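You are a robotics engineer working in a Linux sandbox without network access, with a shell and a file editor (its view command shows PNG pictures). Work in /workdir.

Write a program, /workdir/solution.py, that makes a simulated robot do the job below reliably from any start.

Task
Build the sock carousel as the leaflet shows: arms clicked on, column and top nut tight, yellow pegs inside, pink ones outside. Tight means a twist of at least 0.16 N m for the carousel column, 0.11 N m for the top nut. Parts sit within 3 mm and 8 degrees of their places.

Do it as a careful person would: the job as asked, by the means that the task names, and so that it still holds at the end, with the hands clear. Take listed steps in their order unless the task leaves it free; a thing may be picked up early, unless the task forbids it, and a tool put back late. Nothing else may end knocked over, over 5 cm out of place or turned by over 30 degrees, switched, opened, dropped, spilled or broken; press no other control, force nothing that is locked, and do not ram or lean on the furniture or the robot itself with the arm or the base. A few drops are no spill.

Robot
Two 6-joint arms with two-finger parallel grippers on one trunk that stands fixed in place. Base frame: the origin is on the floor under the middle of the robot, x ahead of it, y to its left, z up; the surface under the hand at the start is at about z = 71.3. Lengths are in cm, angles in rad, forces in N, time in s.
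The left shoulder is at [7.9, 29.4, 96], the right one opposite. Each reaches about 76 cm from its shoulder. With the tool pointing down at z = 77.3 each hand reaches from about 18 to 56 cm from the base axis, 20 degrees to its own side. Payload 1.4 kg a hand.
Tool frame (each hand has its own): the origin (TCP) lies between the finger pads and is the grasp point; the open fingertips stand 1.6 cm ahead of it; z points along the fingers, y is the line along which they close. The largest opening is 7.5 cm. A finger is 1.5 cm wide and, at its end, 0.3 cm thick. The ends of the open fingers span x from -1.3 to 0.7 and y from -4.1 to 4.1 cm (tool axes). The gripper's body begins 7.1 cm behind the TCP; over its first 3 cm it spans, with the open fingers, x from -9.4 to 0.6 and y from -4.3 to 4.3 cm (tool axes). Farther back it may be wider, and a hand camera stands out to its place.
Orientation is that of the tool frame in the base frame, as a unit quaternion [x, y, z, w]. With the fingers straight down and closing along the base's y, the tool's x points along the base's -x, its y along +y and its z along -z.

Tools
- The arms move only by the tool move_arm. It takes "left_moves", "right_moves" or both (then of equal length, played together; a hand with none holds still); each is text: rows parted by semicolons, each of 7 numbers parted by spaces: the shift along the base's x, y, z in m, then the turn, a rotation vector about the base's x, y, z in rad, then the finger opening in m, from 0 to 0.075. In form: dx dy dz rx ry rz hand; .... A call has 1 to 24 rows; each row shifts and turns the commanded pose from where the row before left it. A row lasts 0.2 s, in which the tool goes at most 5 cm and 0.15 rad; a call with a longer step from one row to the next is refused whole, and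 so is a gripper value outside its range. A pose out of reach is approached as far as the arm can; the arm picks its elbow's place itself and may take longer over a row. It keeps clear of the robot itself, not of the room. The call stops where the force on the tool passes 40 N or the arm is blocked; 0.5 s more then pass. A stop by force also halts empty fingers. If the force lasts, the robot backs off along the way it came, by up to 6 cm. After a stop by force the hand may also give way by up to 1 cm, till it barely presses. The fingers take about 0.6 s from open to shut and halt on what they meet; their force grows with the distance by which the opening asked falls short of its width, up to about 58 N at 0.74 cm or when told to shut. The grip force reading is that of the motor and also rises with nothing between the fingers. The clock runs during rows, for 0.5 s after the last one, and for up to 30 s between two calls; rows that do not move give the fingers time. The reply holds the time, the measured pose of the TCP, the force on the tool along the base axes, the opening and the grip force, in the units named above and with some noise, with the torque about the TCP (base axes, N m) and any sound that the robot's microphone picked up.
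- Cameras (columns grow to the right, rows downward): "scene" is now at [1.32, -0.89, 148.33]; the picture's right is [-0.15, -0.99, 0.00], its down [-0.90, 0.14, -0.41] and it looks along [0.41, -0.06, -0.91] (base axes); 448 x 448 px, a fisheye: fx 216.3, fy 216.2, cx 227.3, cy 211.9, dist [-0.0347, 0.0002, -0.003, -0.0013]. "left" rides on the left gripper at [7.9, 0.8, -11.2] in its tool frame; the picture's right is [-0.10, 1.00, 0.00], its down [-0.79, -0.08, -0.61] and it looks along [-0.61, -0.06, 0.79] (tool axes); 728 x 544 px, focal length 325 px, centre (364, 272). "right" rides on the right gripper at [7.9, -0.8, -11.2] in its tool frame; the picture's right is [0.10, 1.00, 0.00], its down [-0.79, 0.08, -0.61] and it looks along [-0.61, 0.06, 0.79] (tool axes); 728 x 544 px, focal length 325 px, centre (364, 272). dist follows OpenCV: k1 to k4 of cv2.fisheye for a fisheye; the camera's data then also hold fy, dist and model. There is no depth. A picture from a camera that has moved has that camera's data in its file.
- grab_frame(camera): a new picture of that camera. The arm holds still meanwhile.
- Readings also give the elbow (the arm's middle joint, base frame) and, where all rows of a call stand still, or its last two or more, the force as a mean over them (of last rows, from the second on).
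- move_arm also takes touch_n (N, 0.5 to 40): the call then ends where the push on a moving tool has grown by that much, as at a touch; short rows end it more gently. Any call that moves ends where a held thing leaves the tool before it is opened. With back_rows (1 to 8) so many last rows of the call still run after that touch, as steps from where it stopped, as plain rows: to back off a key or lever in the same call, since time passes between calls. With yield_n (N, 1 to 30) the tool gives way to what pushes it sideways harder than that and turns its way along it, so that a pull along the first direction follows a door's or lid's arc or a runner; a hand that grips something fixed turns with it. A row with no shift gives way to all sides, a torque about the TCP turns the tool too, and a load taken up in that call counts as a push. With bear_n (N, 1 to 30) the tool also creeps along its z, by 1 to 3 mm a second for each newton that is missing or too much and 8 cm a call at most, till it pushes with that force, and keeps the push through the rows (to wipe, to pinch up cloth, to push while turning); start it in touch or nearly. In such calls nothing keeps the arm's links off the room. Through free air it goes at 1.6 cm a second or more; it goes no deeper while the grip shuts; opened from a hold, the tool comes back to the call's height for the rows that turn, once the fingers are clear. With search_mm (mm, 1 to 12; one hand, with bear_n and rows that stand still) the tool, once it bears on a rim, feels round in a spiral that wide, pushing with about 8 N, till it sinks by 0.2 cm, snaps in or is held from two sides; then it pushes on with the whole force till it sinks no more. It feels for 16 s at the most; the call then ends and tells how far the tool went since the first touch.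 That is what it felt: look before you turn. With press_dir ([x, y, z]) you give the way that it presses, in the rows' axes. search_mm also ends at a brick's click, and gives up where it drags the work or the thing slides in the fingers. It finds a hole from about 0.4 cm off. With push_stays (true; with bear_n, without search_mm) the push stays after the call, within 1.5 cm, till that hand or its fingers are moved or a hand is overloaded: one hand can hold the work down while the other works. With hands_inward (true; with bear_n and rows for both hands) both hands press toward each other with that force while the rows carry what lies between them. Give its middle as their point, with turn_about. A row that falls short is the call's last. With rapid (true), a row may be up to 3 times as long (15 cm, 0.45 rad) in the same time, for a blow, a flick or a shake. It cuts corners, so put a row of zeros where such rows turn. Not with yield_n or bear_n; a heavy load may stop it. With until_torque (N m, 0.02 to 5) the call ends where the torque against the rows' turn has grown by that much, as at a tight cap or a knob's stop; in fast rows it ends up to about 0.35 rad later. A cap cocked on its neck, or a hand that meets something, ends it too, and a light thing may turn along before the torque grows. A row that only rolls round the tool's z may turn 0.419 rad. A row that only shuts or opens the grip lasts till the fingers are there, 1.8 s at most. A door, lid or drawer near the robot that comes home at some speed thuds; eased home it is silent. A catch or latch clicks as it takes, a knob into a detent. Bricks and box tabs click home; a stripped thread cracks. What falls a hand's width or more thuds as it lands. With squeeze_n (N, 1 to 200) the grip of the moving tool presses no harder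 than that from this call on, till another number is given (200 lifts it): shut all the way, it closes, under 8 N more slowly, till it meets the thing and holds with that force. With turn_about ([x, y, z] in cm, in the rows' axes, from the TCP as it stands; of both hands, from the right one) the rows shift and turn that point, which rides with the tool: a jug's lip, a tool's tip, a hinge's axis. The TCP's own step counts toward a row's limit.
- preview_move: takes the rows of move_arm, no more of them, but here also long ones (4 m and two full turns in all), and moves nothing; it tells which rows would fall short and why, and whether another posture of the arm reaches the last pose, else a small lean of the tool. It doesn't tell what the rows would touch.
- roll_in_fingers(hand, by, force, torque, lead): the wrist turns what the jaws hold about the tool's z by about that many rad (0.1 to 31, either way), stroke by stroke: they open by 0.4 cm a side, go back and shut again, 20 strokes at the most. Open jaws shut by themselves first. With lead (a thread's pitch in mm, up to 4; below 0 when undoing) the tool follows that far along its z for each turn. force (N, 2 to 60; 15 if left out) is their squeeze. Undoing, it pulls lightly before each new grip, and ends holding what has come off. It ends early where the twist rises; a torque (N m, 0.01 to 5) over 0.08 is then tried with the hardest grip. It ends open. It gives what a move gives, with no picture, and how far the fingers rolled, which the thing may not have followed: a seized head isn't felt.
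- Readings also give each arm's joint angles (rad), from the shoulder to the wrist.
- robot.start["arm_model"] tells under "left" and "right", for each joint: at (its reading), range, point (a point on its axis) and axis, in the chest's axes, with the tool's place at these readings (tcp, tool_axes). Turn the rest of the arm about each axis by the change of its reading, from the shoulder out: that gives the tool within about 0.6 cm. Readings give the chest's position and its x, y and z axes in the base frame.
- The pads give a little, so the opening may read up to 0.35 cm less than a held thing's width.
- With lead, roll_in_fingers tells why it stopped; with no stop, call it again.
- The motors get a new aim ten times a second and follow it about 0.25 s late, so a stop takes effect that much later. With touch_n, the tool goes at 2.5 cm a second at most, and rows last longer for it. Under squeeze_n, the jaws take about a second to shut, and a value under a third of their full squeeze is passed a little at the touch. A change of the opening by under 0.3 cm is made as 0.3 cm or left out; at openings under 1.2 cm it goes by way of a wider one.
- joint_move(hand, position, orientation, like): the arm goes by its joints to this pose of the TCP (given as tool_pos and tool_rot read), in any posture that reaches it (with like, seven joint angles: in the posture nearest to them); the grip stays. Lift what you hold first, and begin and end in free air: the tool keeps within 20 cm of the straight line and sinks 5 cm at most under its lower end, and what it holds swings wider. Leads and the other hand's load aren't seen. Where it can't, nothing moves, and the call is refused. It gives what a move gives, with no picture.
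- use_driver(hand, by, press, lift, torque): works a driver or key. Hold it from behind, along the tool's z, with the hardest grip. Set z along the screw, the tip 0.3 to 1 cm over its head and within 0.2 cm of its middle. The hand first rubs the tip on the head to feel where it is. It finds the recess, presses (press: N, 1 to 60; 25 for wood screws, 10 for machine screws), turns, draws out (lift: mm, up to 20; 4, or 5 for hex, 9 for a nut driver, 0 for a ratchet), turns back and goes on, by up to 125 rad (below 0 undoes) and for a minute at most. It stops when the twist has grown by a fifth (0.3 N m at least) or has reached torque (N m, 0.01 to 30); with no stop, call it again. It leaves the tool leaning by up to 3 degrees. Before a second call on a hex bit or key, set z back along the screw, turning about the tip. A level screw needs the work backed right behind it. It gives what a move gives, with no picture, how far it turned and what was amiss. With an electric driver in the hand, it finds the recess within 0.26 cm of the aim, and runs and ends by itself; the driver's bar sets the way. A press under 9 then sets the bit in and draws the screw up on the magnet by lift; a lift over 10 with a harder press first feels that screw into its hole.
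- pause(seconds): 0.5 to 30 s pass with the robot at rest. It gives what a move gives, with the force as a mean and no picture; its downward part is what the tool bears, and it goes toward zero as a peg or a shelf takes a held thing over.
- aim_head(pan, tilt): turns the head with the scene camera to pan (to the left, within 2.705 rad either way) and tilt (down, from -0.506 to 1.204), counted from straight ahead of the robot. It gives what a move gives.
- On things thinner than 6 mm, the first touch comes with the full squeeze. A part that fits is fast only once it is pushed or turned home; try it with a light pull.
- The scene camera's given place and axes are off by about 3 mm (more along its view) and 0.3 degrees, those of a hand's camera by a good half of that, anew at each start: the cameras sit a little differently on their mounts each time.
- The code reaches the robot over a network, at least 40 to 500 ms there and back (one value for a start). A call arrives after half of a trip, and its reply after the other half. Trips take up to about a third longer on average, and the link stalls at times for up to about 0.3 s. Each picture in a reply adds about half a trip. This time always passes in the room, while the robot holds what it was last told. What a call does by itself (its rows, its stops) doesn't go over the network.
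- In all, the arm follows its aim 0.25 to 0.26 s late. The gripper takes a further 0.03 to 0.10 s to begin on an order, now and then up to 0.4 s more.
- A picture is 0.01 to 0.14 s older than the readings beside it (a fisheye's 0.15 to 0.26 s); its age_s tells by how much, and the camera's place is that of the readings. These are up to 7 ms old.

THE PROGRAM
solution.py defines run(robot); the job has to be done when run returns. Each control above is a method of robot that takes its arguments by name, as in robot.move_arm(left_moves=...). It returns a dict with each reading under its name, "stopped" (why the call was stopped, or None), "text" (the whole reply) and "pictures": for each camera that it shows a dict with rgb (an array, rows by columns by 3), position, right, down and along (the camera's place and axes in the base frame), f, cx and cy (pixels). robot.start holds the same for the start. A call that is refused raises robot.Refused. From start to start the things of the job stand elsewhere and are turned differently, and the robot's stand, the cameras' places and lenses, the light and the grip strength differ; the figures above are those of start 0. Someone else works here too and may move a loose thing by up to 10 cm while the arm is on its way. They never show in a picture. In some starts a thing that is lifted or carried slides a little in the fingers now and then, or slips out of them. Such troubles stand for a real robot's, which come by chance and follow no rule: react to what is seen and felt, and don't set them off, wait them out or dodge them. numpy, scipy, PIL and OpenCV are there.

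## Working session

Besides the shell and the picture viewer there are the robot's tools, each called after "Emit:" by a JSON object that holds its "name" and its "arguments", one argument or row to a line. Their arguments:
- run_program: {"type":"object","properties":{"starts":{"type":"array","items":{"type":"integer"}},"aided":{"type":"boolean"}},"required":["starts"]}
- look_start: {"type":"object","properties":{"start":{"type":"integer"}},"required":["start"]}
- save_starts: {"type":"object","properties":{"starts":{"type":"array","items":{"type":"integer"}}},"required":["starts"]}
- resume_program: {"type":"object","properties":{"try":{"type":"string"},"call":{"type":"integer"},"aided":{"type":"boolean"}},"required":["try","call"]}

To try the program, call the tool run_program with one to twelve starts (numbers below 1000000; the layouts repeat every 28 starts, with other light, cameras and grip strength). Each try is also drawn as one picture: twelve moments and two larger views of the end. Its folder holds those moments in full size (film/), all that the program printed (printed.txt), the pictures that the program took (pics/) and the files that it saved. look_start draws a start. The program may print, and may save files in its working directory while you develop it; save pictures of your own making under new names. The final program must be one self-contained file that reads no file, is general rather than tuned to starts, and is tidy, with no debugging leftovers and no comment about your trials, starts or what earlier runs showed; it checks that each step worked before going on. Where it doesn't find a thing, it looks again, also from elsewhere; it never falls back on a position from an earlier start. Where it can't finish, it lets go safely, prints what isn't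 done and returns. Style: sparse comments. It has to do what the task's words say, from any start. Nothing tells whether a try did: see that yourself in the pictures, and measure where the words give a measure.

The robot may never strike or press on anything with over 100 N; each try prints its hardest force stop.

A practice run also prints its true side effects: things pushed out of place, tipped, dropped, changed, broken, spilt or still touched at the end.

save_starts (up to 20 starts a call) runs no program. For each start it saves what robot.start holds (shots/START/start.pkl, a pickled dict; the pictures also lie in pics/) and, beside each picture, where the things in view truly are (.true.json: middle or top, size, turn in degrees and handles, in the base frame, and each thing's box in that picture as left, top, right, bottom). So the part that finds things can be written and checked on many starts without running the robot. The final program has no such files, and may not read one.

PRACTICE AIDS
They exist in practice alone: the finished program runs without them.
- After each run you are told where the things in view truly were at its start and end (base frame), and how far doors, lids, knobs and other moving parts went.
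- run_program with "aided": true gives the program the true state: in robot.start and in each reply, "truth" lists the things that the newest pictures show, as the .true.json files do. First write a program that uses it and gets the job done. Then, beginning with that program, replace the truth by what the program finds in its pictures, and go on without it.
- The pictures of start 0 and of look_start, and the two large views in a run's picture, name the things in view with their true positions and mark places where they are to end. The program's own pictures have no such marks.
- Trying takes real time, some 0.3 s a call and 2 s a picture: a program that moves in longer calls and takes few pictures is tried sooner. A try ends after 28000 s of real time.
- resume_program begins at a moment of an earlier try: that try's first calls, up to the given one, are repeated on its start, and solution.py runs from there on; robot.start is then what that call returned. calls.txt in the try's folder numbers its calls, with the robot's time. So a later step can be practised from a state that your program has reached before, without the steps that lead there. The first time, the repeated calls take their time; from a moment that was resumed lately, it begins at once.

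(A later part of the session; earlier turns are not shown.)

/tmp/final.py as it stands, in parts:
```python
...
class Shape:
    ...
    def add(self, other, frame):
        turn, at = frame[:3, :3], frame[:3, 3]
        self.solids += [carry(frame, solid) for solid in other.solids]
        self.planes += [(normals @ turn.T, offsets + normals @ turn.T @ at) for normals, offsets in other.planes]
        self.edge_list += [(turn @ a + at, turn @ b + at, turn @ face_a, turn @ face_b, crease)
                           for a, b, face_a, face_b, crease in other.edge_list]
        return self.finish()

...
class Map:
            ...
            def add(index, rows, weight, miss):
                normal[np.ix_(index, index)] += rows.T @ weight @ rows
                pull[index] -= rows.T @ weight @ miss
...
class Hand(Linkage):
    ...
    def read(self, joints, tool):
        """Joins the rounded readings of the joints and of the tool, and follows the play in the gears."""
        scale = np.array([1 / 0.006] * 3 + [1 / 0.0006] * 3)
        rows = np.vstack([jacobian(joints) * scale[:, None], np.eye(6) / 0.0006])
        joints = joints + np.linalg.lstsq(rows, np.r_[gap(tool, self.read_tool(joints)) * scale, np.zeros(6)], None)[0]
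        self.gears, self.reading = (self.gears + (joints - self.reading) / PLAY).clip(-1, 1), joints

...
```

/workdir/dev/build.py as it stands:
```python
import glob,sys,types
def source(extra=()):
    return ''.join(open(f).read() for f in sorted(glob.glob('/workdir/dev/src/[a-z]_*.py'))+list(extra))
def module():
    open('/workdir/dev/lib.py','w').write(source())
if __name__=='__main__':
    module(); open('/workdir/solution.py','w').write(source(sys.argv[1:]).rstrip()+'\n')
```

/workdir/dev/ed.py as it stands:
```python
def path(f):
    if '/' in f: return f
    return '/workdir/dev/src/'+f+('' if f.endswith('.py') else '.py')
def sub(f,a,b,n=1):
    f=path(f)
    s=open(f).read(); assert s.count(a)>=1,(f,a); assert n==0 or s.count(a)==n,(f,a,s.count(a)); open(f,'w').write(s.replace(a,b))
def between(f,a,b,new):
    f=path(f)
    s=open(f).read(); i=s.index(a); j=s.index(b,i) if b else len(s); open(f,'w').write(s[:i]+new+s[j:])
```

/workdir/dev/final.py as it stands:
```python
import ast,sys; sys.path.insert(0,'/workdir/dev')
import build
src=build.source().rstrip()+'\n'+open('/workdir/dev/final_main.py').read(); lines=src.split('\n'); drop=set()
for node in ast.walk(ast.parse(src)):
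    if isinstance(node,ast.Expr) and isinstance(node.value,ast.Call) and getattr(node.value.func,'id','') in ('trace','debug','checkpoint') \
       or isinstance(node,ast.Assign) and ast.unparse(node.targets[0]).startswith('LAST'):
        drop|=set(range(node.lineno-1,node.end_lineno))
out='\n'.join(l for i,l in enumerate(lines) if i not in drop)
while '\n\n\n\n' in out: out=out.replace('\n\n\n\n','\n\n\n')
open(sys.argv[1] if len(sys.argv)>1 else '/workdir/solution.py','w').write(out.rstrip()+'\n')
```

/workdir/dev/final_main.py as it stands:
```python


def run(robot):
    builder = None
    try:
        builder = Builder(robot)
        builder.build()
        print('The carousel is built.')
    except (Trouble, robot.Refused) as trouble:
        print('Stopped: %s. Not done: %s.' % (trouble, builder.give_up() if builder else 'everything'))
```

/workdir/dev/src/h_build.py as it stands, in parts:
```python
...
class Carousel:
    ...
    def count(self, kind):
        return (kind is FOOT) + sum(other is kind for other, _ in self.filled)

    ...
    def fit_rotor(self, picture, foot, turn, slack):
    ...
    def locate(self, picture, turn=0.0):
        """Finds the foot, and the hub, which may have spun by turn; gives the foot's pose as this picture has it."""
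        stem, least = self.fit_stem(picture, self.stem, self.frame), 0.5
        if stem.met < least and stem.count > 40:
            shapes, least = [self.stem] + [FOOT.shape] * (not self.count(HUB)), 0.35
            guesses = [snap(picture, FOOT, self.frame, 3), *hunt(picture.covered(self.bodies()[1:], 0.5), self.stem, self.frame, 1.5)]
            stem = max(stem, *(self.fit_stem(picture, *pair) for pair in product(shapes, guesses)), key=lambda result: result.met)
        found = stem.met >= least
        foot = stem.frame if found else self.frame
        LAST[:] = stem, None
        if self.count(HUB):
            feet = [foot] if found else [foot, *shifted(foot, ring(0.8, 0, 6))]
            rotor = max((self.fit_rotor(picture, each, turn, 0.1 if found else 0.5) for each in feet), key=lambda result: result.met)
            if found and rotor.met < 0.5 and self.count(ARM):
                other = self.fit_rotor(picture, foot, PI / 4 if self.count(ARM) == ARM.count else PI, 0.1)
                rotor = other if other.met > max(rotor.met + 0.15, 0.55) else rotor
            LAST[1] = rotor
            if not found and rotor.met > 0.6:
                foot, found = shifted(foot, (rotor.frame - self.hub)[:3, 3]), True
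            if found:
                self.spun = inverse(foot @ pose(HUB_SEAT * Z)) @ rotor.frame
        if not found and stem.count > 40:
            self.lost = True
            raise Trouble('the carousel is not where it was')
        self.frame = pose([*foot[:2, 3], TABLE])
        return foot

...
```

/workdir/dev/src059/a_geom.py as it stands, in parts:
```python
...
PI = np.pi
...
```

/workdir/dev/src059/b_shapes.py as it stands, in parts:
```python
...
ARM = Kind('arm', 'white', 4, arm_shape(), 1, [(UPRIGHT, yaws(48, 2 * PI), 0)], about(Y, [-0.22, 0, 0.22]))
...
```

```bash
cd /workdir && cat dev/src/h_build.py | sed -n 420,830p
```

```text
            rim, tip = self.line_up(hand, index, error), load.seat @ pose(fitting.lip)
            hand.dip(tip, (hand.here @ tip - rim)[2, 3] + (1.1 if is_peg else 0.85))
            trace('dip', (rim - hand.here @ tip)[2, 3], hand.force, near(hand.robot, load.kind.name.split()[-1], rim[:3, 3], 5))
            slot = self.aim_load(hand, index, 0.1, False)
            seen = (hand.here @ tip - slot @ pose(fitting.lip))[:3, 3] - fitting.entry * Z
            trace('sunk', -seen[2], error, seen)
            sunk = min((error - seen)[2], (rim - hand.here @ tip)[2, 3])
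            if sunk > (0.12 if is_peg else 0.3) and self.take_home(hand, index, shifted(slot, error), sunk > 0.3 or dips > 2):
                return
            hunch.landed(error, seen)
            hand.dip(tip, min((hand.here @ tip - rim)[2, 3], 0) - 0.7)
        raise Trouble('the %s does not go in' % load.kind.name)

    def take_home(self, hand, index, slot, sure):
        """Brings a load that seems to have entered down to its seat; tells whether it went."""
        kind, fitting = hand.load.kind, FITTINGS[hand.load.kind]
        tool = shifted(slot, fitting.rest * Z) @ inverse(hand.load.seat)
        if kind in PEGS.values():
            return self.press(hand, tool, sure) < PEG_NECK - 1.5
        if kind is not ARM:
            return hand.land(tool) < max(fitting.entry - fitting.rest - 0.55, 0.3)
        left = (self.square(hand, index, slot) - hand.here @ hand.load.seat) @ [*fitting.lip, 1]
        if not self.click(hand, shifted(hand.here, left[2] * Z)):
            raise Trouble('the arm does not click')
        self.carousel.skews[index] = skew_of(hand.here @ hand.load.seat, self.aim_load(hand, index, 0.1, False))
        trace('skew', self.carousel.skews * 57.3)
        return True

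    def square(self, hand, index, slot):
        """Turns an arm on its pin until it points straight out, since it stays as it clicks on."""
        tip = hand.load.seat @ pose(FITTINGS[ARM].lip)
        for count in range(7):
            turn = np.r_[0, 0, 0, gap(slot, hand.here @ tip)[3:5], -skew_of(hand.here @ hand.load.seat, slot)]
            trace('square', turn * 57.3, hand.force)
            if abs(turn[5]) < 0.025 + 0.004 * count:
                break
            hand.trim(tip, nudge(hand.here @ tip, turn), 0, SQUARE, tries=2)
            slot = self.aim_load(hand, index, 0.1, False)
        return slot

    @staticmethod
    def click(hand, tool):
        """Presses harder and harder until the snap is heard."""
        joints = np.tile(hand.joints_for(tool), (2, 1))
        for push in (6, 12, 17, 22, 27, 32):
            if 'snap' in hand.heard or not hand.follow(joints, push):
                break
            trace('push', push, hand.force, hand.heard)
        hand.relax()
        return 'snap' in hand.heard

    def press(self, hand, tool, sure=True):
        """Pushes a peg down through its tight hole, little harder than it needs and slanting toward the foot."""
        way, push = 0.02 * (self.carousel.frame - tool)[:3, 3] * (X + Y) - Z, 6
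        for _ in range(16):
            before = (hand.here - tool)[2, 3]
            hand.slide(shifted(tool, max(before - 1, -1) * Z), 0.5, push=push, way=way)
            after = (hand.here - tool)[2, 3]
            trace('press', push, after, hand.force, near(hand.robot, 'peg', tool[:3, 3], 2), tr(hand.robot, 'column'))
            if before - after < 0.25:
                if after < 0.05 * (push - 6) or push > (16 if sure or after < PEG_NECK - 1.5 else 8):
                    break
                push += 3
        hand.relax()
        return after

    def mount(self, move):
        hand, kind, index = move.hand, move.part.kind, move.index
        self.travel(hand, hand.joints_for(shifted(move.target, FITTINGS[kind].hover * Z) @ inverse(hand.load.seat)))
        hand.heard = ''
        hand.failures.append(hand.joints_for(move.target @ move.grip.frames[0]))
        self.insert(hand, index)
        hand.failures.pop()
        trace('seated', hand.force, near(hand.robot, kind.name.split()[-1], move.target[:3, 3], 3))
        self.let_go(hand, 4.5 * Z)
        self.carousel.add(kind, index)
        self.check(hand, PI / 4 if kind is HUB else 0.4)

    def check(self, hand=None, turn=0.4):
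        """Makes sure that the unchecked parts sit home, looking again from elsewhere where a picture leaves doubt."""
        carousel = self.carousel
        heights = {entry: [] for entry in carousel.unchecked}
        for look in range(6):
            if look or not hand:
                hand = self.face_carousel(carousel.unchecked)
            picture = hand.look()
            foot = carousel.locate(picture, turn)
            debug(hand, picture)
            for kind, index in list(carousel.unchecked):
                limit = 0.2 + (FITTINGS[kind].rest + 0.3) * (kind in THREADS and kind not in self.tight)
                height, seen = carousel.inspect(picture, foot, kind, index), heights[kind, index]
                seen += [height] * (not np.isnan(height))
                if height < limit:
                    carousel.unchecked.remove((kind, index))
                elif len(seen) > 1 and min(seen[-2:]) == np.inf:
                    carousel.unchecked.remove((kind, index))
                    carousel.remove(kind, index)
                    self.tight.discard(kind)
                    raise Trouble('the %s has not stayed in its place' % kind.name)
                elif len(seen) > 1 and max(seen[-2:]) < np.inf:
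                    self.push_home(kind, index, seen[-1])
                    seen.clear()
                    break
            if not carousel.unchecked:
                return
        print('Not seen to sit home:', ', '.join(kind.name for kind, _ in carousel.unchecked))
        carousel.unchecked = []

    def face_carousel(self, entries):
        """Takes a hand to where its camera sees these parts from the side."""
        spots = np.array([point(self.carousel.slot(kind, index), kind.shape.middle + Z) for kind, index in entries])
        options = []
        for hand in self.hands:
            joints, shows = self.viewpoints(hand, spots, np.ones(len(spots)), 300)
            sights = spots.mean(0) - hand.camera(joints, 0.0, hand.errors)[:, :3, 3]
            scores = shows.sum(1) - 0.1 * length(sights) - 2 * np.abs(unit(sights)[:, 2] + 0.65)
            options += [(score, hand, stop) for score, stop in zip(scores, joints)]
        _, hand, joints = max(options, key=lambda option: option[0] + 0.7 * self.random.random())
        self.travel(hand, joints)
        return hand

    def push_home(self, kind, index, height):
        """Presses a part that stands proud with the shut fingertips."""
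        if kind in THREADS:
            self.tight.discard(kind)
            return
        top = pose({HUB: (1.0, 0, HUB_TOP), ARM: (PIN_HOLE + 1.2, 0, ARM_TOP)}.get(kind, (0, 0, PEG_TOP)))
        spots = shifted(self.carousel.slot(kind, index) @ top, (height + 1.2) * Z) @ about(Z, yaws(24, 2 * PI))
        heights, options = self.heights(), []
        for hand in self.hands:
            costs, frames = self.access(hand, spots, TOUCHES, heights, False)
            options += zip(costs + 4 * TOUCHES.costs, [hand] * len(costs), frames @ TOUCHES.frames)
        cost, hand, tool = min(options, key=lambda option: option[0])
        if not np.isfinite(cost):
            raise Trouble('no hand can press the %s home' % kind.name)
        self.travel(hand, hand.joints_for(shifted(tool, 3 * Z)), 0.0)
        tool = shifted(tool, (self.aim_at(hand, kind, index, 0.2) @ top - spots[0])[:3, 3])
        hand.settle(shifted(tool, (height + 0.8) * Z), 0.15, 3)
        hand.heard = ''
        (self.click if kind is ARM else self.press)(hand, tool)
        hand.lift(4)

    def screw(self, kind):
        """Turns the part down stroke by stroke, and tightens it once it stops."""
        carousel, thread, opening = self.carousel, THREADS[kind], GRIPS[kind].widths[0] + 2.7
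        hand = min(self.hands, key=lambda other: length(other.shoulder[:3, 3] - carousel.frame[:3, 3]))
        knob = FITTINGS[kind].slots[0] @ pose(thread.knob * Z)
        facing = heading(carousel.frame[:3, 3] - hand.shoulder[:3, 3])

        def come_over():
            self.travel(hand, hand.joints_for(tool_pose(point(carousel.frame @ knob, 5 * Z), facing, 0, -SWEEP)), opening)
            picture = hand.look()
            tool = tool_pose((carousel.locate(picture, PI / 4) @ knob)[:3, 3], facing)
            debug(hand, picture)
            hand.settle(shifted(tool, 2.5 * Z) @ about(Z, -SWEEP), 0.2, 2)
            return tool
        tool = come_over()
        for count in range(thread.strokes + 10):
            level = shifted(tool, (0.1 + FITTINGS[kind].rest * max(0, 1 - count / thread.strokes)) * Z)
            if self.stroke(hand, level, opening, kind):
                continue
            hand.lift(4)
            tool = come_over()
            if self.tighten(hand, tool, opening, thread.twist):
                self.tight.add(kind)
                hand.lift(5)
                return
        raise Trouble('the %s does not get tight' % kind.name)

    @staticmethod
    def stroke(hand, tool, opening, kind):
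        """Half a turn with a light grip; tells whether the part ran freely."""
        hand.slide(tool @ about(Z, -SWEEP))
        hand.stay(1, 0, squeeze_n=22)
        if hand.width < GRIPS[kind].widths[0] - 0.9:
            hand.stay(1, opening)
            raise Trouble('there is nothing to turn')
        rolls = np.linspace(-SWEEP, SWEEP, 15)[1:]
        free = hand.follow(hand.joints_for(tool @ about(Z, rolls)), 2, rapid=True, until_torque=0.11) and hand.torque[2] < 0.2
        trace('stroke', free, hand.joints[5], hand.torque, hand.force, hand.width, (hand.here - tool)[:3, 3], (hand.reply['stopped'] or '')[:70],
              tr(hand.robot, kind.name.split()[-1])[-1:])
        hand.stay(1, opening)
        if free:
            hand.follow(hand.joints_for(tool @ about(Z, rolls[::-1] - 0.25)), rapid=True)
        return free

    @staticmethod
    def tighten(hand, tool, opening, twist):
        """Winds the wrist up little by little with a firm grip, leaning on the part; tells whether it bore the twist."""
        start = tool @ about(Z, -SWEEP)
        hand.slide(start)
        hand.settle(start, 0.2, 2)
        hand.stay(1, 0, squeeze_n=200)
        start, tight = hand.here, False
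        for roll in np.arange(0, 0.5, 0.015):
            hand.follow(hand.joints_for(start @ about(Z, [roll, roll])), 8)
            trace('tighten', roll, hand.joints[5], hand.torque, hand.force, tr(hand.robot, 'column', 'nut', 'foot'), hand.heard)
            tight = hand.torque[2] > twist
            if tight or roll > 0.15 and hand.torque[2] < 0.17:
                break
        hand.follow(np.tile(hand.joints, (2, 1)) - 0.01 * np.eye(6)[5])
        hand.stay(2, opening)
        return tight

    def add(self, kind):
        if not self.search(kind, 1, 12):
            raise Trouble('the %s is not to be seen' % kind.name)
        move = (not self.carousel.count(ARM) and self.rescue()) or self.choose(kind)
        for again in (True, True, False):
            if move.spin:
                trace('spin', move.spin)
                self.turn_hub(move.spin)
                move = self.choose(kind, again)
        self.carry_out(move)

    def carry_out(self, move):
        trace('move', move.part.kind.name, move.cost, move.hand.name, move.grip.leans, move.grip.costs, move.grip.widths, move.index, move.part.middle)
        if not move.grip.widths[0]:
            return self.drag(move)
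        self.pick(move)
        if move.index is None:
            self.set_down(move.hand, move.hand.load.move.target)
        else:
            self.mount(move)

    def put_back(self, hand):
        """Sets the load down where that is easiest, be it where it came from."""
        load, heights, options = hand.load, self.heights(), []
        stages = list(self.stages(load.kind, load.move.source, heights))
        for frame in [load.move.source] * (not load.move.part.perched) + list(self.random.permutation(stages)[:80]):
            cost, target = self.access(hand, variants(load.kind, frame), load.move.grip, heights, False)
            if np.isfinite(cost[0]) and heights.clearance(carry(frame, cloud(load.kind.shape, 0.8)) + 0.2 * Z) >= 0.3:
                options.append((2 * cost[0] + 0.2 * self.remoteness(frame[:3, 3]) - 2 * frame[2, 2], target[0]))
        if not options:
            raise Trouble('no room to put the %s down' % load.kind.name)
        self.set_down(hand, min(options, key=lambda option: option[0])[1])

    def recover(self):
        """Empties the hands, lifts them clear and takes stock."""
        for hand in self.hands:
            kind, low = hand.load and hand.load.kind, self.heights().clearance(carry(hand.here, hand.points())) < 2
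            if kind and not hand.holds():
                hand.stay(2, max(hand.width, hand.load.width) + 1.2)
                hand.load = None
            if low:
                hand.lift(4, 0.8)
            if hand.load:
                self.put_back(hand)
            elif kind or low:
                self.scan(hand)
            if kind:
                self.search(kind, self.loose(kind), 5)
        if self.carousel and self.carousel.lost:
            self.park(self.hands)
            self.carousel.frame = snap(self.overview(), FOOT, self.carousel.frame, 13)
            self.carousel.lost = False

    def attempt(self, step, *arguments):
        """Tries a step until it goes through."""
        for count in range(14):
            self.doubt = min(count, 6)
            try:
                if count:
                    self.recover()
                return step(*arguments)
            except (Trouble, self.robot.Refused) as trouble:
                print('Trying again:', trouble)
                trace('TROUBLE', trouble)
        raise Trouble('too many setbacks')

    def look_round(self):
        self.take_in(self.overview(), 0.3)
        for hand in self.hands:
            self.survey(hand, 8)
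        for kind in KINDS[:-1]:
            self.search(kind, kind.count, 4)
        if not self.map.sure(FOOT):
            raise Trouble('the foot is not to be seen')
        foot = self.map.sure(FOOT)[0]
        self.map.parts.remove(foot)
        self.carousel = Carousel(foot.middle)

    def next_step(self):
        """Does the next thing that the leaflet asks for; tells whether all is built and checked."""
        if not self.carousel:
            return self.look_round()
        if self.carousel.unchecked:
            return self.check()
        for kind in FITTINGS:
            if self.loose(kind):
                return self.add(kind)
            if kind in THREADS and kind not in self.tight:
                return self.screw(kind)
        self.carousel.unchecked = [entry for entry in self.carousel.filled if entry[0] in (NUT, *PEGS.values())]
        self.check()
        return len(self.tight) == len(THREADS)

    def build(self):
        for _ in range(70):
            if self.attempt(self.next_step):
                return self.park(self.hands)
            checkpoint(self)
        raise Trouble('it takes too many steps')

    def give_up(self):
        """Puts down what is held, draws the hands back and tells what is left to do."""
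        for step in (self.recover, lambda: self.park(self.hands)):
            try:
                step()
            except (Trouble, self.robot.Refused):
                pass
        left = ['%s (%d)' % (kind.name, self.loose(kind)) for kind in FITTINGS if self.loose(kind)]
        left += ['tightening the ' + kind.name for kind in THREADS if kind not in self.tight]
        return ', '.join(left) or 'the last check'

    def endings(self, kind, spins):
        """For each hand and grip, the best way to hold a part at a free slot, with the hub spun by one of spins."""
        carousel, grips, best = self.carousel, GRIPS[kind], {}
        free = [index for index in range(kind.count) if (kind, index) not in carousel.filled]
        spun = carousel.spun
        for angle in spins:
            carousel.spun = about(Z, angle) @ spun
            heights = self.heights()
            goals = np.array([variants(kind, shifted(carousel.slot(kind, index), FITTINGS[kind].rest * Z)) for index in free])
            for hand in self.hands:
                costs, targets = self.access(hand, goals.reshape(-1, 4, 4), grips, heights, False, max(4, FITTINGS[kind].hover + 0.4))
                costs += grips.costs + (SPIN + 0.2 * abs(angle)) * bool(angle) + self.doubt * self.random.random(len(costs))
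                for k in np.flatnonzero(np.isfinite(costs)):
                    index = free[length(goals[:, 0, :3, 3] - targets[k][:3, 3]).argmin()]
                    if (hand, k) not in best or costs[k] < best[hand, k].cost:
                        best[hand, k] = Move(costs[k], None, hand, grips[[k]], None, targets[k], index, angle)
        carousel.spun = spun
        return list(best.values())

    def choose(self, kind, may_spin=True):
        """The next move toward fitting a part of this kind: straight, else by a new grip, else by clearing room."""
        may_spin = may_spin and kind in ON_HUB and self.carousel.count(ARM)
        ends = self.endings(kind, wrap(yaws(12, 2 * PI)) if may_spin else [0.0])
        if not ends:
            raise Trouble('no hand can put the %s in its place' % kind.name)
        parts = {part: self.heights(part) for part in self.map.sure(kind)[:self.loose(kind)]}
        moves = [move for part, heights in parts.items() for move in self.direct(part, ends, heights)]
        if cheapest(moves) > DETOUR + 2.5 + self.doubt:
            for part, heights in parts.items():
                def onward(frame):
                    moved = replace(part, frame=frame)
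                    costs = [cheapest(self.direct(moved, ends, heights)), FAR + self.remoteness(moved.middle)]
                    if kind in PEGS.values() and not moved.upright:
                        costs += [12 + self.pick_costs(hand, moved, RAISING, heights)[0].min() for hand in self.hands]
                    return min(costs)
                moves += self.detours(part, onward)
                if cheapest(moves) > 9:
                    moves += self.shifts(part, onward)
        for part in parts:
            if cheapest(moves) >= FAR:
                moves += self.clearings(part)
        if not moves:
            for part in parts:
                part.looks = 0
            raise Trouble('no hand can take hold of the %s' % kind.name)
        return min(moves, key=lambda move: move.cost)

    def rescue(self):
        """A move for a part that the finished carousel would shut in, if there is one."""
        for part in self.map.parts:
            if part.kind in (NUT, *ON_HUB) and length(part.middle - self.carousel.frame[:3, 3]) < 24:
                outlook = self.outlook(part)
                moves = self.detours(part, outlook) if outlook(part.frame) > 4 else []
                if cheapest(moves) < FAR:
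                    return min(moves, key=lambda move: move.cost)
        return None

    def turn_hub(self, angle):
        """Leads an arm round between the open fingers, by as much of angle as a hand can."""
        carousel, heights, options = self.carousel, self.heights(), []
        surroundings = Heights(self.ground)
        turns = carousel.frame @ about(Z, np.linspace(0, angle, 13)) @ inverse(carousel.frame)
        for hand, (kind, index) in product(self.hands, carousel.filled):
            if kind is ARM:
                frame = carousel.slot(ARM, index)
                for cost, grip in zip(self.access(hand, frame[None], STRADDLES, heights, False)[0] + STRADDLES.costs, STRADDLES.frames):
                    joints = hand.joints_for(shifted(turns[:, None] @ frame @ grip, np.outer([0, 4], Z)))
                    steps = np.cumprod(surroundings.arm_clearance(hand, joints, hand_points(3.5)).min(1) >= 1).sum()
                    options.append((cost - 0.5 * steps, steps, hand, index, grip))
        cost, steps, hand, index, grip = min(options, key=lambda option: option[0])
        if not np.isfinite(cost) or steps < 3:
            raise Trouble('no hand can turn the hub')
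        self.travel(hand, hand.joints_for(shifted(carousel.slot(ARM, index) @ grip, 4 * Z)), 3.5)
        tool = self.aim_at(hand, ARM, index, 0.2) @ grip
        hand.settle(shifted(tool, 2.5 * Z), 0.3, 2)
        hand.slide(tool)
        angle *= (steps - 1) / 12
        arc = carousel.frame @ about(Z, np.linspace(0, angle, int(abs(angle) / 0.1) + 2)) @ inverse(carousel.frame) @ tool
        joints = hand.joints_for(arc)
        hand.follow(joints[np.cumprod(hand.leeway(joints) > -0.02) > 0])
        carousel.spun = about(Z, angle) @ carousel.spun
        hand.lift(4)
        self.aim_at(hand, ARM, index, 0.4)

    def aim_at(self, hand, kind, index, turn):
        picture = hand.look()
        slot = self.carousel.sight(picture, kind, index, turn)
        debug(hand, picture)
        return slot
```

```bash
cd /workdir && cat > /tmp/e.py <<'EOF'
from ed import *
sub('h_build',"""            if found and rotor.met < 0.5 and self.count(ARM):
                other = self.fit_rotor(picture, foot, PI / 4 if self.count(ARM) == ARM.count else PI, 0.1)
""","""            whole = self.count(ARM) == ARM.count
            if found and self.count(ARM) and rotor.met < (0.5 if whole else 0.65):
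                other = self.fit_rotor(picture, foot, PI / 4 if whole else PI, 0.1)
""")
EOF
dev/py /tmp/e.py; touch /tmp/x.py; dev/go; dev/simall "list(range(28))" 200
```

```text
0 35s ~cl102:7.4 Cl75:3.4 >hl52:67.6[d72 roll-116 way2@179 yaw44] >hl52:62.4[d71 roll-85 way3@-161 yaw44] ~nl40:3.5 >hl52:5.8[d68 roll-3 way6@-140 yaw45] Hl46:1.3 Al-15:3.0 Al52:3.7 Al0:4.5 ~al10:7.2 
2 23s ~al10:4.0 Cl68:4.0 Hr40:1.8 Al*20:2.5 Al10:2.5 Al*20:2.8 Ar*30:4.4 Nr52:2.0 Yl20:1.5 Yl20:1.6 Yr20:3.3 Yr*40:4.4 Pr20:1.5 Pl*40:3.2 s60 Pr20:3.4 s120 Pr*30:3.9 
4 24s ~cl*-70:6.6 Cr68:2.1 Hl20:0.8 Al0:2.5 Al10:2.8 Al0:2.8 >ar52:13.3[d70 roll-76 way3@-142 yaw-28] s-60 Ar40:5.2 Nl40:1.1 Yl10:1.4 Yl20:1.5 Yr*50:3.6 Yr*30:3.9 Pl20:1.4 Pr20:1.6 Pr20:2.8 Pr*50:3.5 
6 24s ~al10:3.4 ~cl-40:3.7 Cl0:0.5 Hl30:1.3 Al10:2.5 Ar30:3.3 Al10:3.6 Al*10:4.1 ~nl*46:6.8 Nl20:0.8 Yl20:1.4 Yr*50:3.5 Yr*50:3.9 Yl*-15:6.2 Pl20:1.3 Pr20:1.5 Pl20:2.0 s120 Pl*50:5.4 
8 19s ~cr*-70:6.3 Cl75:2.6 Hr30:1.0 Ar*20:2.6 Ar20:2.7 Ar*10:2.8 Ar10:3.6 Nr20:0.7 Yr10:1.4 Yr10:1.7 Yr20:1.8 Yr*30:1.9 Pr10:1.4 Pr10:1.5 Pr20:1.8 Pr20:2.2 
10 28s ~ar10:2.8 ~yr10:5.9 ~cl-50:5.0 Cr68:1.5 Hr30:0.8 Ar*10:2.8 Al*20:3.1 s-120 Ar*10:4.7 ~pr20:6.0 >al46:7.8[d43 roll-9 way7@130 yaw-22] Al20:2.6 Nr30:0.9 Yr20:1.4 Yl*30:1.9 Yr*40:2.5 s-60 Yr20:3.0
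12 21s ~pr10:5.7 Cl30:0.9 Hl30:1.0 Al20:2.4 Al10:2.6 Al10:3.4 s60 Ar*40:5.2 Nl52:1.5 Yr*30:1.9 Yl*30:2.2 Yr*50:4.2 >yr72:23.1[d74 roll64 way6@-167 yaw-89] Yr*50:6.3 Pr20:1.4 Pl10:1.5 Pl10:1.7 Pl10:1.8
14 21s ~cr115:6.3 Cr60:1.3 Hr30:1.0 Ar*30:4.1 Ar*40:4.4 Al30:4.4 s120 Ar*30:5.6 Nr52:1.9 Yl20:1.7 Yl20:2.4 s-60 Yr20:2.9 s-90 Yr20:3.1 Pl10:1.7 Pr20:1.7 s-90 Pr20:3.4 Pr*40:5.0 
16 32s ~pr40:6.2 ~cr*-90:6.8 Cl68:1.7 Hr40:1.5 Al*10:2.3 Al0:2.6 Al*10:3.7 s150 Ar40:6.4 >nr57:6.6[d71 roll91 way6@-118 yaw-45] Nr52:1.9 Yl20:1.4 Yl20:1.7 Yl10:2.2 Yr*40:3.2 Pl10:1.5 Pr20:1.5 s-60 Pr2
18 31s ~cl115:14.2 ~cr*-50:8.0 Cl0:0.5 Hr40:1.2 Al10:2.5 Al0:2.7 Al0:3.4 ~ar30:7.7 Al*0:3.9 Nr52:3.3 Yl20:1.4 Yl10:1.8 Yl10:2.0 s60 Yr*50:5.1 Pl10:1.5 Pl20:1.6 Pl*0:1.6 Pr*30:2.0 
20 33s ~al10:8.0 Cr68:2.1 Hl20:0.9 Al10:2.5 Al*20:2.5 Ar*52:4.1 >ar57:61.9[d72 roll90 way4@117 yaw-89] >ar57:56.7[d70 roll85 way7@-166 yaw-92] ~yl*40:7.8 ~al*46:9.7 Al10:3.0 Nr46:1.0 Yl10:1.4 Yl20:1.6
22 36s ~al30:3.3 ~al30:3.8 ~pl30:5.9 ~pr30:6.1 ~cr*-50:6.0 Cl30:0.6 Hl40:1.4 Al10:2.5 Al10:3.1 Al30:3.7 ~al30:6.8 Al*10:3.1 Nr46:2.6 Yl10:1.4 Yr*30:2.0 s-90 Yr*30:3.6 s-60 Yr*60:7.2 Pl20:1.4 Pr*30:1.8
24 26s ~cl*-50:5.9 Cl0:0.5 Hl20:1.0 Al10:2.5 Al0:2.8 Al0:2.6 s-60 Al-15:4.3 >nl46:10.7[d67 roll46 way1@-106 yaw123] Nl52:4.2 Yl20:1.3 Yl*0:1.6 Yr*40:4.4 s-60 Yl*50:6.4 Pl10:1.3 s30 Pr20:3.0 s90 Pr*30:
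26 50s ~ar10:3.2 ~yr30:6.1 ~cl-60:5.4 Cr68:1.7 Hl30:1.0 Al*20:2.3 Al*20:2.6 Al0:4.3 >ar40:50.3[d62 roll69 way4@167 yaw-80] >ar30:47.1[d58 roll-72 way4@-154 yaw-81] ~yr30:6.4 >ar30:12.3[d55 roll-44 way
1 24s ~cr-90:6.1 Cr60:1.2 Hr20:0.8 Ar*10:2.5 Al40:2.8 Ar*20:3.6 ~ar30:7.4 Ar20:3.1 Nr30:1.0 Yr20:1.5 Yr*30:2.1 Yl*30:2.3 Yr*-15:3.7 Pr20:1.4 s60 Pr10:2.8 Pl20:1.6 Pr*40:3.0 
3 28s ~yr10:5.7 ~yr20:5.9 ~pr10:6.5 Cr60:2.1 Hr10:0.9 Ar*20:2.4 Ar20:2.7 Ar0:3.3 Ar*30:4.3 Nr30:1.0 Yr10:1.3 Yr20:1.4 Yr10:1.4 Yr20:1.5 Pr10:1.5 Pr10:1.6 Pr10:2.1 Pr20:1.6 
5 26s ~ar10:3.0 ~pr*-15:7.3 ~pr10:5.8 Cr75:2.7 Hr46:1.3 Ar*20:2.2 Ar20:2.5 Ar*30:3.8 Ar0:4.4 Nr20:0.7 Yr10:1.5 Yr10:1.5 Yr*0:2.0 Yr10:1.4 Pr20:1.4 Pr10:1.4 Pr10:1.7 Pr*0:1.8 
7 31s ~ar30:3.9 ~pl*-15:13.9 ~cl*-70:6.4 Cl68:1.8 Hr46:1.3 Al30:2.6 Ar30:2.7 Ar-30:3.3 Ar*10:3.3 >nr52:7.0[d69 roll61 way6@-118 yaw147] Nr52:2.1 Yr20:1.4 Yr*40:2.5 Yr*50:3.9 Yr*40:5.9 Pl20:1.5 Pr20:1.
9 30s ~yr20:5.7 ~pr10:5.9 ~pr10:6.2 ~cr-50:4.3 Cl30:0.6 Hr30:0.9 Ar*10:2.5 Ar*20:3.1 s90 Ar*20:5.0 ~al10:5.9 Al10:2.8 Nr30:1.0 Yr20:1.4 Yl*30:2.2 Yr*30:2.3 Yr*40:3.2 Pr20:1.3 Pr20:2.3 Pr*40:2.5 s-90 P
11 41s ~pr30:6.2 ~cl90:7.0 ~cl*70:6.6 Cl30:0.7 >hr46:61.0[d70 roll-77 way3@-162 yaw-62] >hr46:58.4[d67 roll18 way3@159 yaw-61] >hr40:7.7[d64 roll6 way6@178 yaw-62] Hr30:1.7 Al10:2.3 Al0:2.5 Al-15:2.8 
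13 21s ~cl*-50:5.6 Cl30:0.7 Hl20:1.3 Al0:2.6 Al10:2.8 Ar40:3.6 >al30:10.0[d32 roll22 way4@-72 yaw9] s60 Ar*40:5.6 Nr52:1.3 Yl20:1.6 Yr*30:1.8 Yl*0:2.1 Yr*50:3.6 Pl10:1.3 Pl10:1.4 Pr*40:2.4 s-90 Pl*60:
15 21s ~yr40:6.4 ~cr*130:16.2 Cl68:3.4 Hl30:1.3 Al*20:2.4 Al20:2.7 Al0:2.9 Al*0:5.5 Nl46:1.5 Yl10:1.5 Yl20:1.6 Yl*0:2.1 Yl20:3.2 Pl10:1.6 Pr*30:1.9 s-90 Pr*30:3.4 s-90 Pr*30:3.5 
17 28s ~yr*0:7.0 Cr75:2.8 Hr20:0.8 Ar*10:2.4 Al20:2.9 Ar0:3.2 >ar0:13.1[d16 roll23 way6@-49 yaw64] Ar*10:2.7 Nr20:0.9 Yr10:1.3 Yr20:1.5 Yr10:1.7 Yr20:2.4 Pr10:1.4 Pr20:1.5 Pr10:1.6 ~pr*-30:8.3 Pr20:1.
19 50s ~al10:3.0 ~al30:3.5 Cl60:1.8 Hl40:1.1 Al20:2.4 Al*20:2.6 Al-15:2.6 Al10:2.7 ~yr*50:7.8 ~yl*50:8.3 >nr57:66.2[d73 roll94 way6@-102 yaw-88] ~pr40:6.8 ~yr40:6.2 >nr57:6.3[d72 roll90 way6@-138 yaw-
21 28s ~ar30:4.6 ~cl*-50:5.3 Cl0:0.5 Hl40:1.1 Al*20:2.4 Al10:2.5 Al*10:2.8 Al10:3.2 Nr46:1.5 Yl20:1.7 Yl*30:2.2 Yr*30:3.6 s60 Yr*50:7.3 Pr20:1.4 s-60 Pr20:3.0 Pl10:2.4 Pr*50:7.8 
23 28s ~pr*50:8.0 ~cr-40:3.8 Cl0:0.7 Hl30:1.0 Al*20:2.4 Al10:2.5 Al10:2.9 Al10:2.7 Nr40:1.1 Yr20:2.1 Yr*40:3.7 Yl*50:5.8 s30 Yl*60:9.5 Pl20:1.7 Pl20:1.8 Pr*30:2.3 s120 Pr*30:3.8 
25 36s ~yl10:6.0 ~cl*-70:6.8 Cr68:2.3 Hl10:1.0 Al10:2.5 Al-15:3.0 Ar40:3.1 s30 Al*40:5.2 >nl52:59.0[d67 roll-88 way3@-158 yaw38] >nl46:14.0[d64 roll-6 way6@3 yaw39] Nl52:9.3 Yl10:1.4 Yl20:1.6 Yl20:1.8
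27 26s ~yr10:6.0 Cl30:0.6 Hl40:1.2 Al0:2.4 Al*10:2.6 Al30:3.1 Al*30:4.2 Nl20:0.7 Yl10:1.4 Yr*30:1.8 Yr*50:3.4 s150 Yl*60:8.3 Pl10:1.4 Pr20:1.5 s-60 Pr20:2.9 s-90 Pr*40:4.3 
```

```bash
cd /workdir && cat /tmp/s1.txt /tmp/s2.txt | awk '{n=0; for(i=3;i<=NF;i++) if ($i ~ /^[YP][lr]/) n++; print $1, n, $NF}' | tr '\n' ';'; echo; cat dev/sum.py; cat dev/devrun.py | head -120
```

```text
0 8 Pr*40:6.0;2 8 Pr*30:3.9;4 8 Pr*50:3.5;6 8 Pl*50:5.4;8 8 Pr20:2.2;10 8 Pr*-15:4.5;12 8 Pl10:1.8;14 8 Pr*40:5.0;16 8 Pr*50:6.6;18 8 Pr*30:2.0;20 8 Pl*40:4.9;22 8 Pr*40:4.2;24 8 Pr*30:3.7;26 8 Pr20:3.0;1 8 Pr*40:3.0;3 8 Pr20:1.6;5 8 Pr*0:1.8;7 8 Pr*50:5.0;9 8 Pr10:2.9;11 8 Pr*50:5.1;13 8 Pl*60:10.4;15 8 Pr*30:3.5;17 8 Pr20:1.6;19 8 Pr*30:2.6;21 8 Pr*50:7.8;23 8 Pr*30:3.8;25 8 Pl*40:5.9;27 8 Pr*40:4.3;
"""python3 dev/sum.py RUN.start ... : one line a move"""
import sys,re,glob
for run in sys.argv[1:]:
  a,_,b=run.partition('.')
  for d in sorted(glob.glob('/workdir/runs/%03d_start%s'%(int(a),b or '*')),key=lambda d:int(d.split('start')[1])):
    out=[]
    for l in open(d+'/trace.txt'):
        m=re.match(r'\[(\d+)\] (\w+) (.*)',l)
        if not m: continue
        n,w,rest=int(m[1]),m[2],m[3]
        if w=='move':
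            k=re.match(r'(\D+) ([\d.]+) (\w)\w+ \[(.*?)\] \[(.*?)\] \[(.*?)\] (\w+)',rest)
            out.append([n,'%s%s%s%.0f%s'%(k[1][0].upper() if k[7]!='None' else ('>' if float(k[6])==0 else '~')+k[1][0],'',k[3],float(k[4])*57.3,'w' if k[6].strip()=='1.98' else '')])
        elif w=='dip' and out: out[-1][1]+='.'
        elif w=='TROUBLE':
            t=' !'+rest.replace('the ','').replace('is not where it was','moved')[:34]
            if out: out[-1][1]+= '!' if t in out[-1][1] else t
        elif w=='spin': out.append([n,'spin'])
    print(d[-11:].split('/')[-1],' | '.join('%d %s'%tuple(o) for o in out),'| end',n)
import pickle,time,sys,io,traceback
np.set_printoptions(precision=2,suppress=True,linewidth=200)
class Logged:
    def __init__(s,robot,base=0):
        s._r=robot; s.start=robot.start; s.Refused=robot.Refused; s.log=[]; s.n=base; s.truth=robot.start.get('truth')
    def __getattr__(s,name):
        def f(**kw):
            try: r=getattr(s._r,name)(**kw)
            except s.Refused as e:
                s.n+=1; s.log.append(dict(kind=name,kw=kw,refused=str(e),n=s.n)); raise
            s.n+=1; s.truth=r.get('truth',s.truth); d=dict(r)
            if d.get('pictures'): d['pictures']={c:dict(p,rgb=cv2.imencode('.png',p['rgb'])[1]) for c,p in d['pictures'].items()}
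            s.log.append(dict(kind=name,kw=kw,r=d,n=s.n)); return r
        return f
    def save(s): pickle.dump(dict(start=s.start,log=s.log),open('log.pkl','wb'))
def _registry():
    g=globals(); reg={'kind%d'%i:k for i,k in enumerate(KINDS)}
    reg.update({'cls'+n:v for n,v in g.items() if isinstance(v,type) and v.__module__==Hand.__module__})
    return reg
def dump_state(obj,name):
    reg={id(v):k for k,v in _registry().items()}
    class P(pickle.Pickler):
        def persistent_id(s,o):
            if isinstance(o,Logged): return 'robot'
            if isinstance(o,(Picture,Heights)): return 'none'
            return reg.get(id(o))
    P(open(name,'wb')).dump(obj)
def load_state(name,robot):
    reg=_registry(); reg['robot']=robot; reg['none']=None
    class U(pickle.Unpickler):
        def persistent_load(s,k): return reg[k]
    return U(open(name,'rb')).load()
def true_things(robot,word): return [t for t in robot.truth or [] if word in t['name']]
```

```bash
cd /workdir && python3 dev/final.py /tmp/final.py && cd /tmp && python3 -c "import final" && wc final.py && cat > /workdir/dev/lint.py <<'EOF'
import ast,sys,builtins,re,symtable
src=open(sys.argv[1]).read(); tree=ast.parse(src)
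loads={}
for n in ast.walk(tree):
    if isinstance(n,ast.Name) and isinstance(n.ctx,ast.Load): loads[n.id]=loads.get(n.id,0)+1
    if isinstance(n,ast.Attribute) and isinstance(n.ctx,ast.Load): loads['.'+n.attr]=1
top=set()
for n in tree.body:
    if isinstance(n,(ast.FunctionDef,ast.ClassDef)): top.add(n.name)
    elif isinstance(n,(ast.Import,ast.ImportFrom)): top|={(a.asname or a.name) for a in n.names}
    else: top|={m.id for m in ast.walk(n) if isinstance(m,ast.Name) and isinstance(m.ctx,ast.Store)}
print('unused top',sorted(t for t in top if t not in loads))
for c in tree.body:
    if isinstance(c,ast.ClassDef):
        for f in c.body:
            if isinstance(f,ast.FunctionDef) and '.'+f.name not in loads and not f.name.startswith('__'): print('unused method',c.name,f.name)
        for m in ast.walk(c):
            if isinstance(m,ast.Attribute) and isinstance(m.ctx,ast.Store) and '.'+m.attr not in loads: print('unused attr',c.name,m.attr)
for f in ast.walk(tree):
    if isinstance(f,ast.FunctionDef):
        st={m.id for m in ast.walk(f) if isinstance(m,ast.Name) and isinstance(m.ctx,ast.Store)}|{a.arg for a in f.args.args}
        ld={m.id for m in ast.walk(f) if isinstance(m,ast.Name) and isinstance(m.ctx,ast.Load)}
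        u=st-ld-{'_','self'}
        if u: print('unused local',f.name,u)
def walk(t):
    for s in t.get_symbols():
        if s.is_global() and s.is_referenced() and s.get_name() not in top and not hasattr(builtins,s.get_name()): print('undefined',t.get_name(),s.get_name())
    for c in t.get_children(): walk(c)
walk(symtable.symtable(src,'x','exec'))
L=[len(l) for l in src.split('\n')]; print('lines',len(L),'max',max(L),'over 120:',sum(l>120 for l in L),'over 130:',sum(l>130 for l in L))
EOF
python3 /workdir/dev/lint.py /tmp/final.py
```

```text
  2718  16674 140985 final.py
unused top ['FLIPPED', 'run']
unused method Linkage read_joints
unused attr Hand force
lines 2719 max 136 over 120: 60 over 130: 13
```

```bash
cd /workdir && grep -n "FLIPPED\|read_joints\|\.force\b" dev/src/*.py dev/*.py | grep -v "trace(" | head -20; dev/go; cp -r dev/src dev/src060
```

```text
dev/src/b_shapes.py:164:UPRIGHT, FLIPPED = np.eye(4), about(X, PI)
dev/src/d_arm.py:74:    def read_joints(self, tool):
dev/src/f_hand.py:55:        self.force = np.array(reply.get(self.name + '_mean force', reply[self.name + '_wrist_force']))
dev/jl.py:14:        j=h.from_reading(np.array(e['r'][h.name+'_joint angles'])); a=h.read_joints(aims[h.name])
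dev/joints.py:15:            v=np.array(row.split(),float); cmd[h.name]=nudge(cmd[h.name],v[:6]*[100,100,100,1,1,1]); aims.append(h.read_joints(cmd[h.name]))
dev/joints.py:17:        if e['n']>=first: print(e['n'],'moved',1000*(h.reading-before),'lead',1000*(aims[max(-2,-len(aims))]-h.reading),'z %.2f'%h.here[2,3],h.force)
dev/lib.py:270:UPRIGHT, FLIPPED = np.eye(4), about(X, PI)
dev/lib.py:821:    def read_joints(self, tool):
dev/lib.py:1377:        self.force = np.array(reply.get(self.name + '_mean force', reply[self.name + '_wrist_force']))
dev/t_a.py:8:    h.note(e['r']); a=h.read_joints(cmd)
dev/t_a.py:9:    if e['n']%4==0 or e['n']>380: print(e['n'],h.read_tool(h.reading)[:3,3],'q',h.reading*1e3,'lag',(a-h.reading)*1e3,h.force,e['r']['stopped'])
dev/t_play.py:20:        h.note(e['r']); h.aim=h.read_joints(cmd)
dev/t_play.py:25:        rows.append(dict(run=run,n=e['n'],q=h.reading.copy(),dq=h.reading-r0,lag=h.aim-h.reading,last=last/0.004,rot=point(r.frame,[0,0,1.5]),stem=point(s.frame,[0,0,12.2]),cam=p.camera,J=h.slopes(inverse(h.here)@pose(point(r.frame,[0,0,1.5])))[:3],play=h.play(h.aim-h.reading),F=h.force))
dev/x3.py:9:            h.send((h.aim+d*np.array([.001,.003,.003,.003,.003,.003]))[None]); R.append(np.r_[h.aim,h.joints,h.force,h.reply['right_torque']])
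dev/x6.py:13:                print('  lag5 %.3f'%((h.joints-h.aim)[5]),h.here[:3,3],'F',h.force,'T',h.torque,tr(robot,'column','foot'),[l for l in h.reply['text'].split('\n') if 'sound' in l or 'heard' in l])
dev/x9.py:18:            h.dip(tip,(h.here@tip)[2,3]-rim[2,3]+0.8); a=g(); f=h.force; out=[]
dev/xlib.py:12:    print('[%d] %s t=%.0f'%(h.robot.n,tag,r['time_s']),h.here[:3,3],'lag',np.round((h.joints-h.aim)*100,1),'w %.2f F'%h.width,h.force,'T',h.torque,'|',' '.join(extra)[:200],near(h.robot,word,h.here[:3,3]) if word else '')
```

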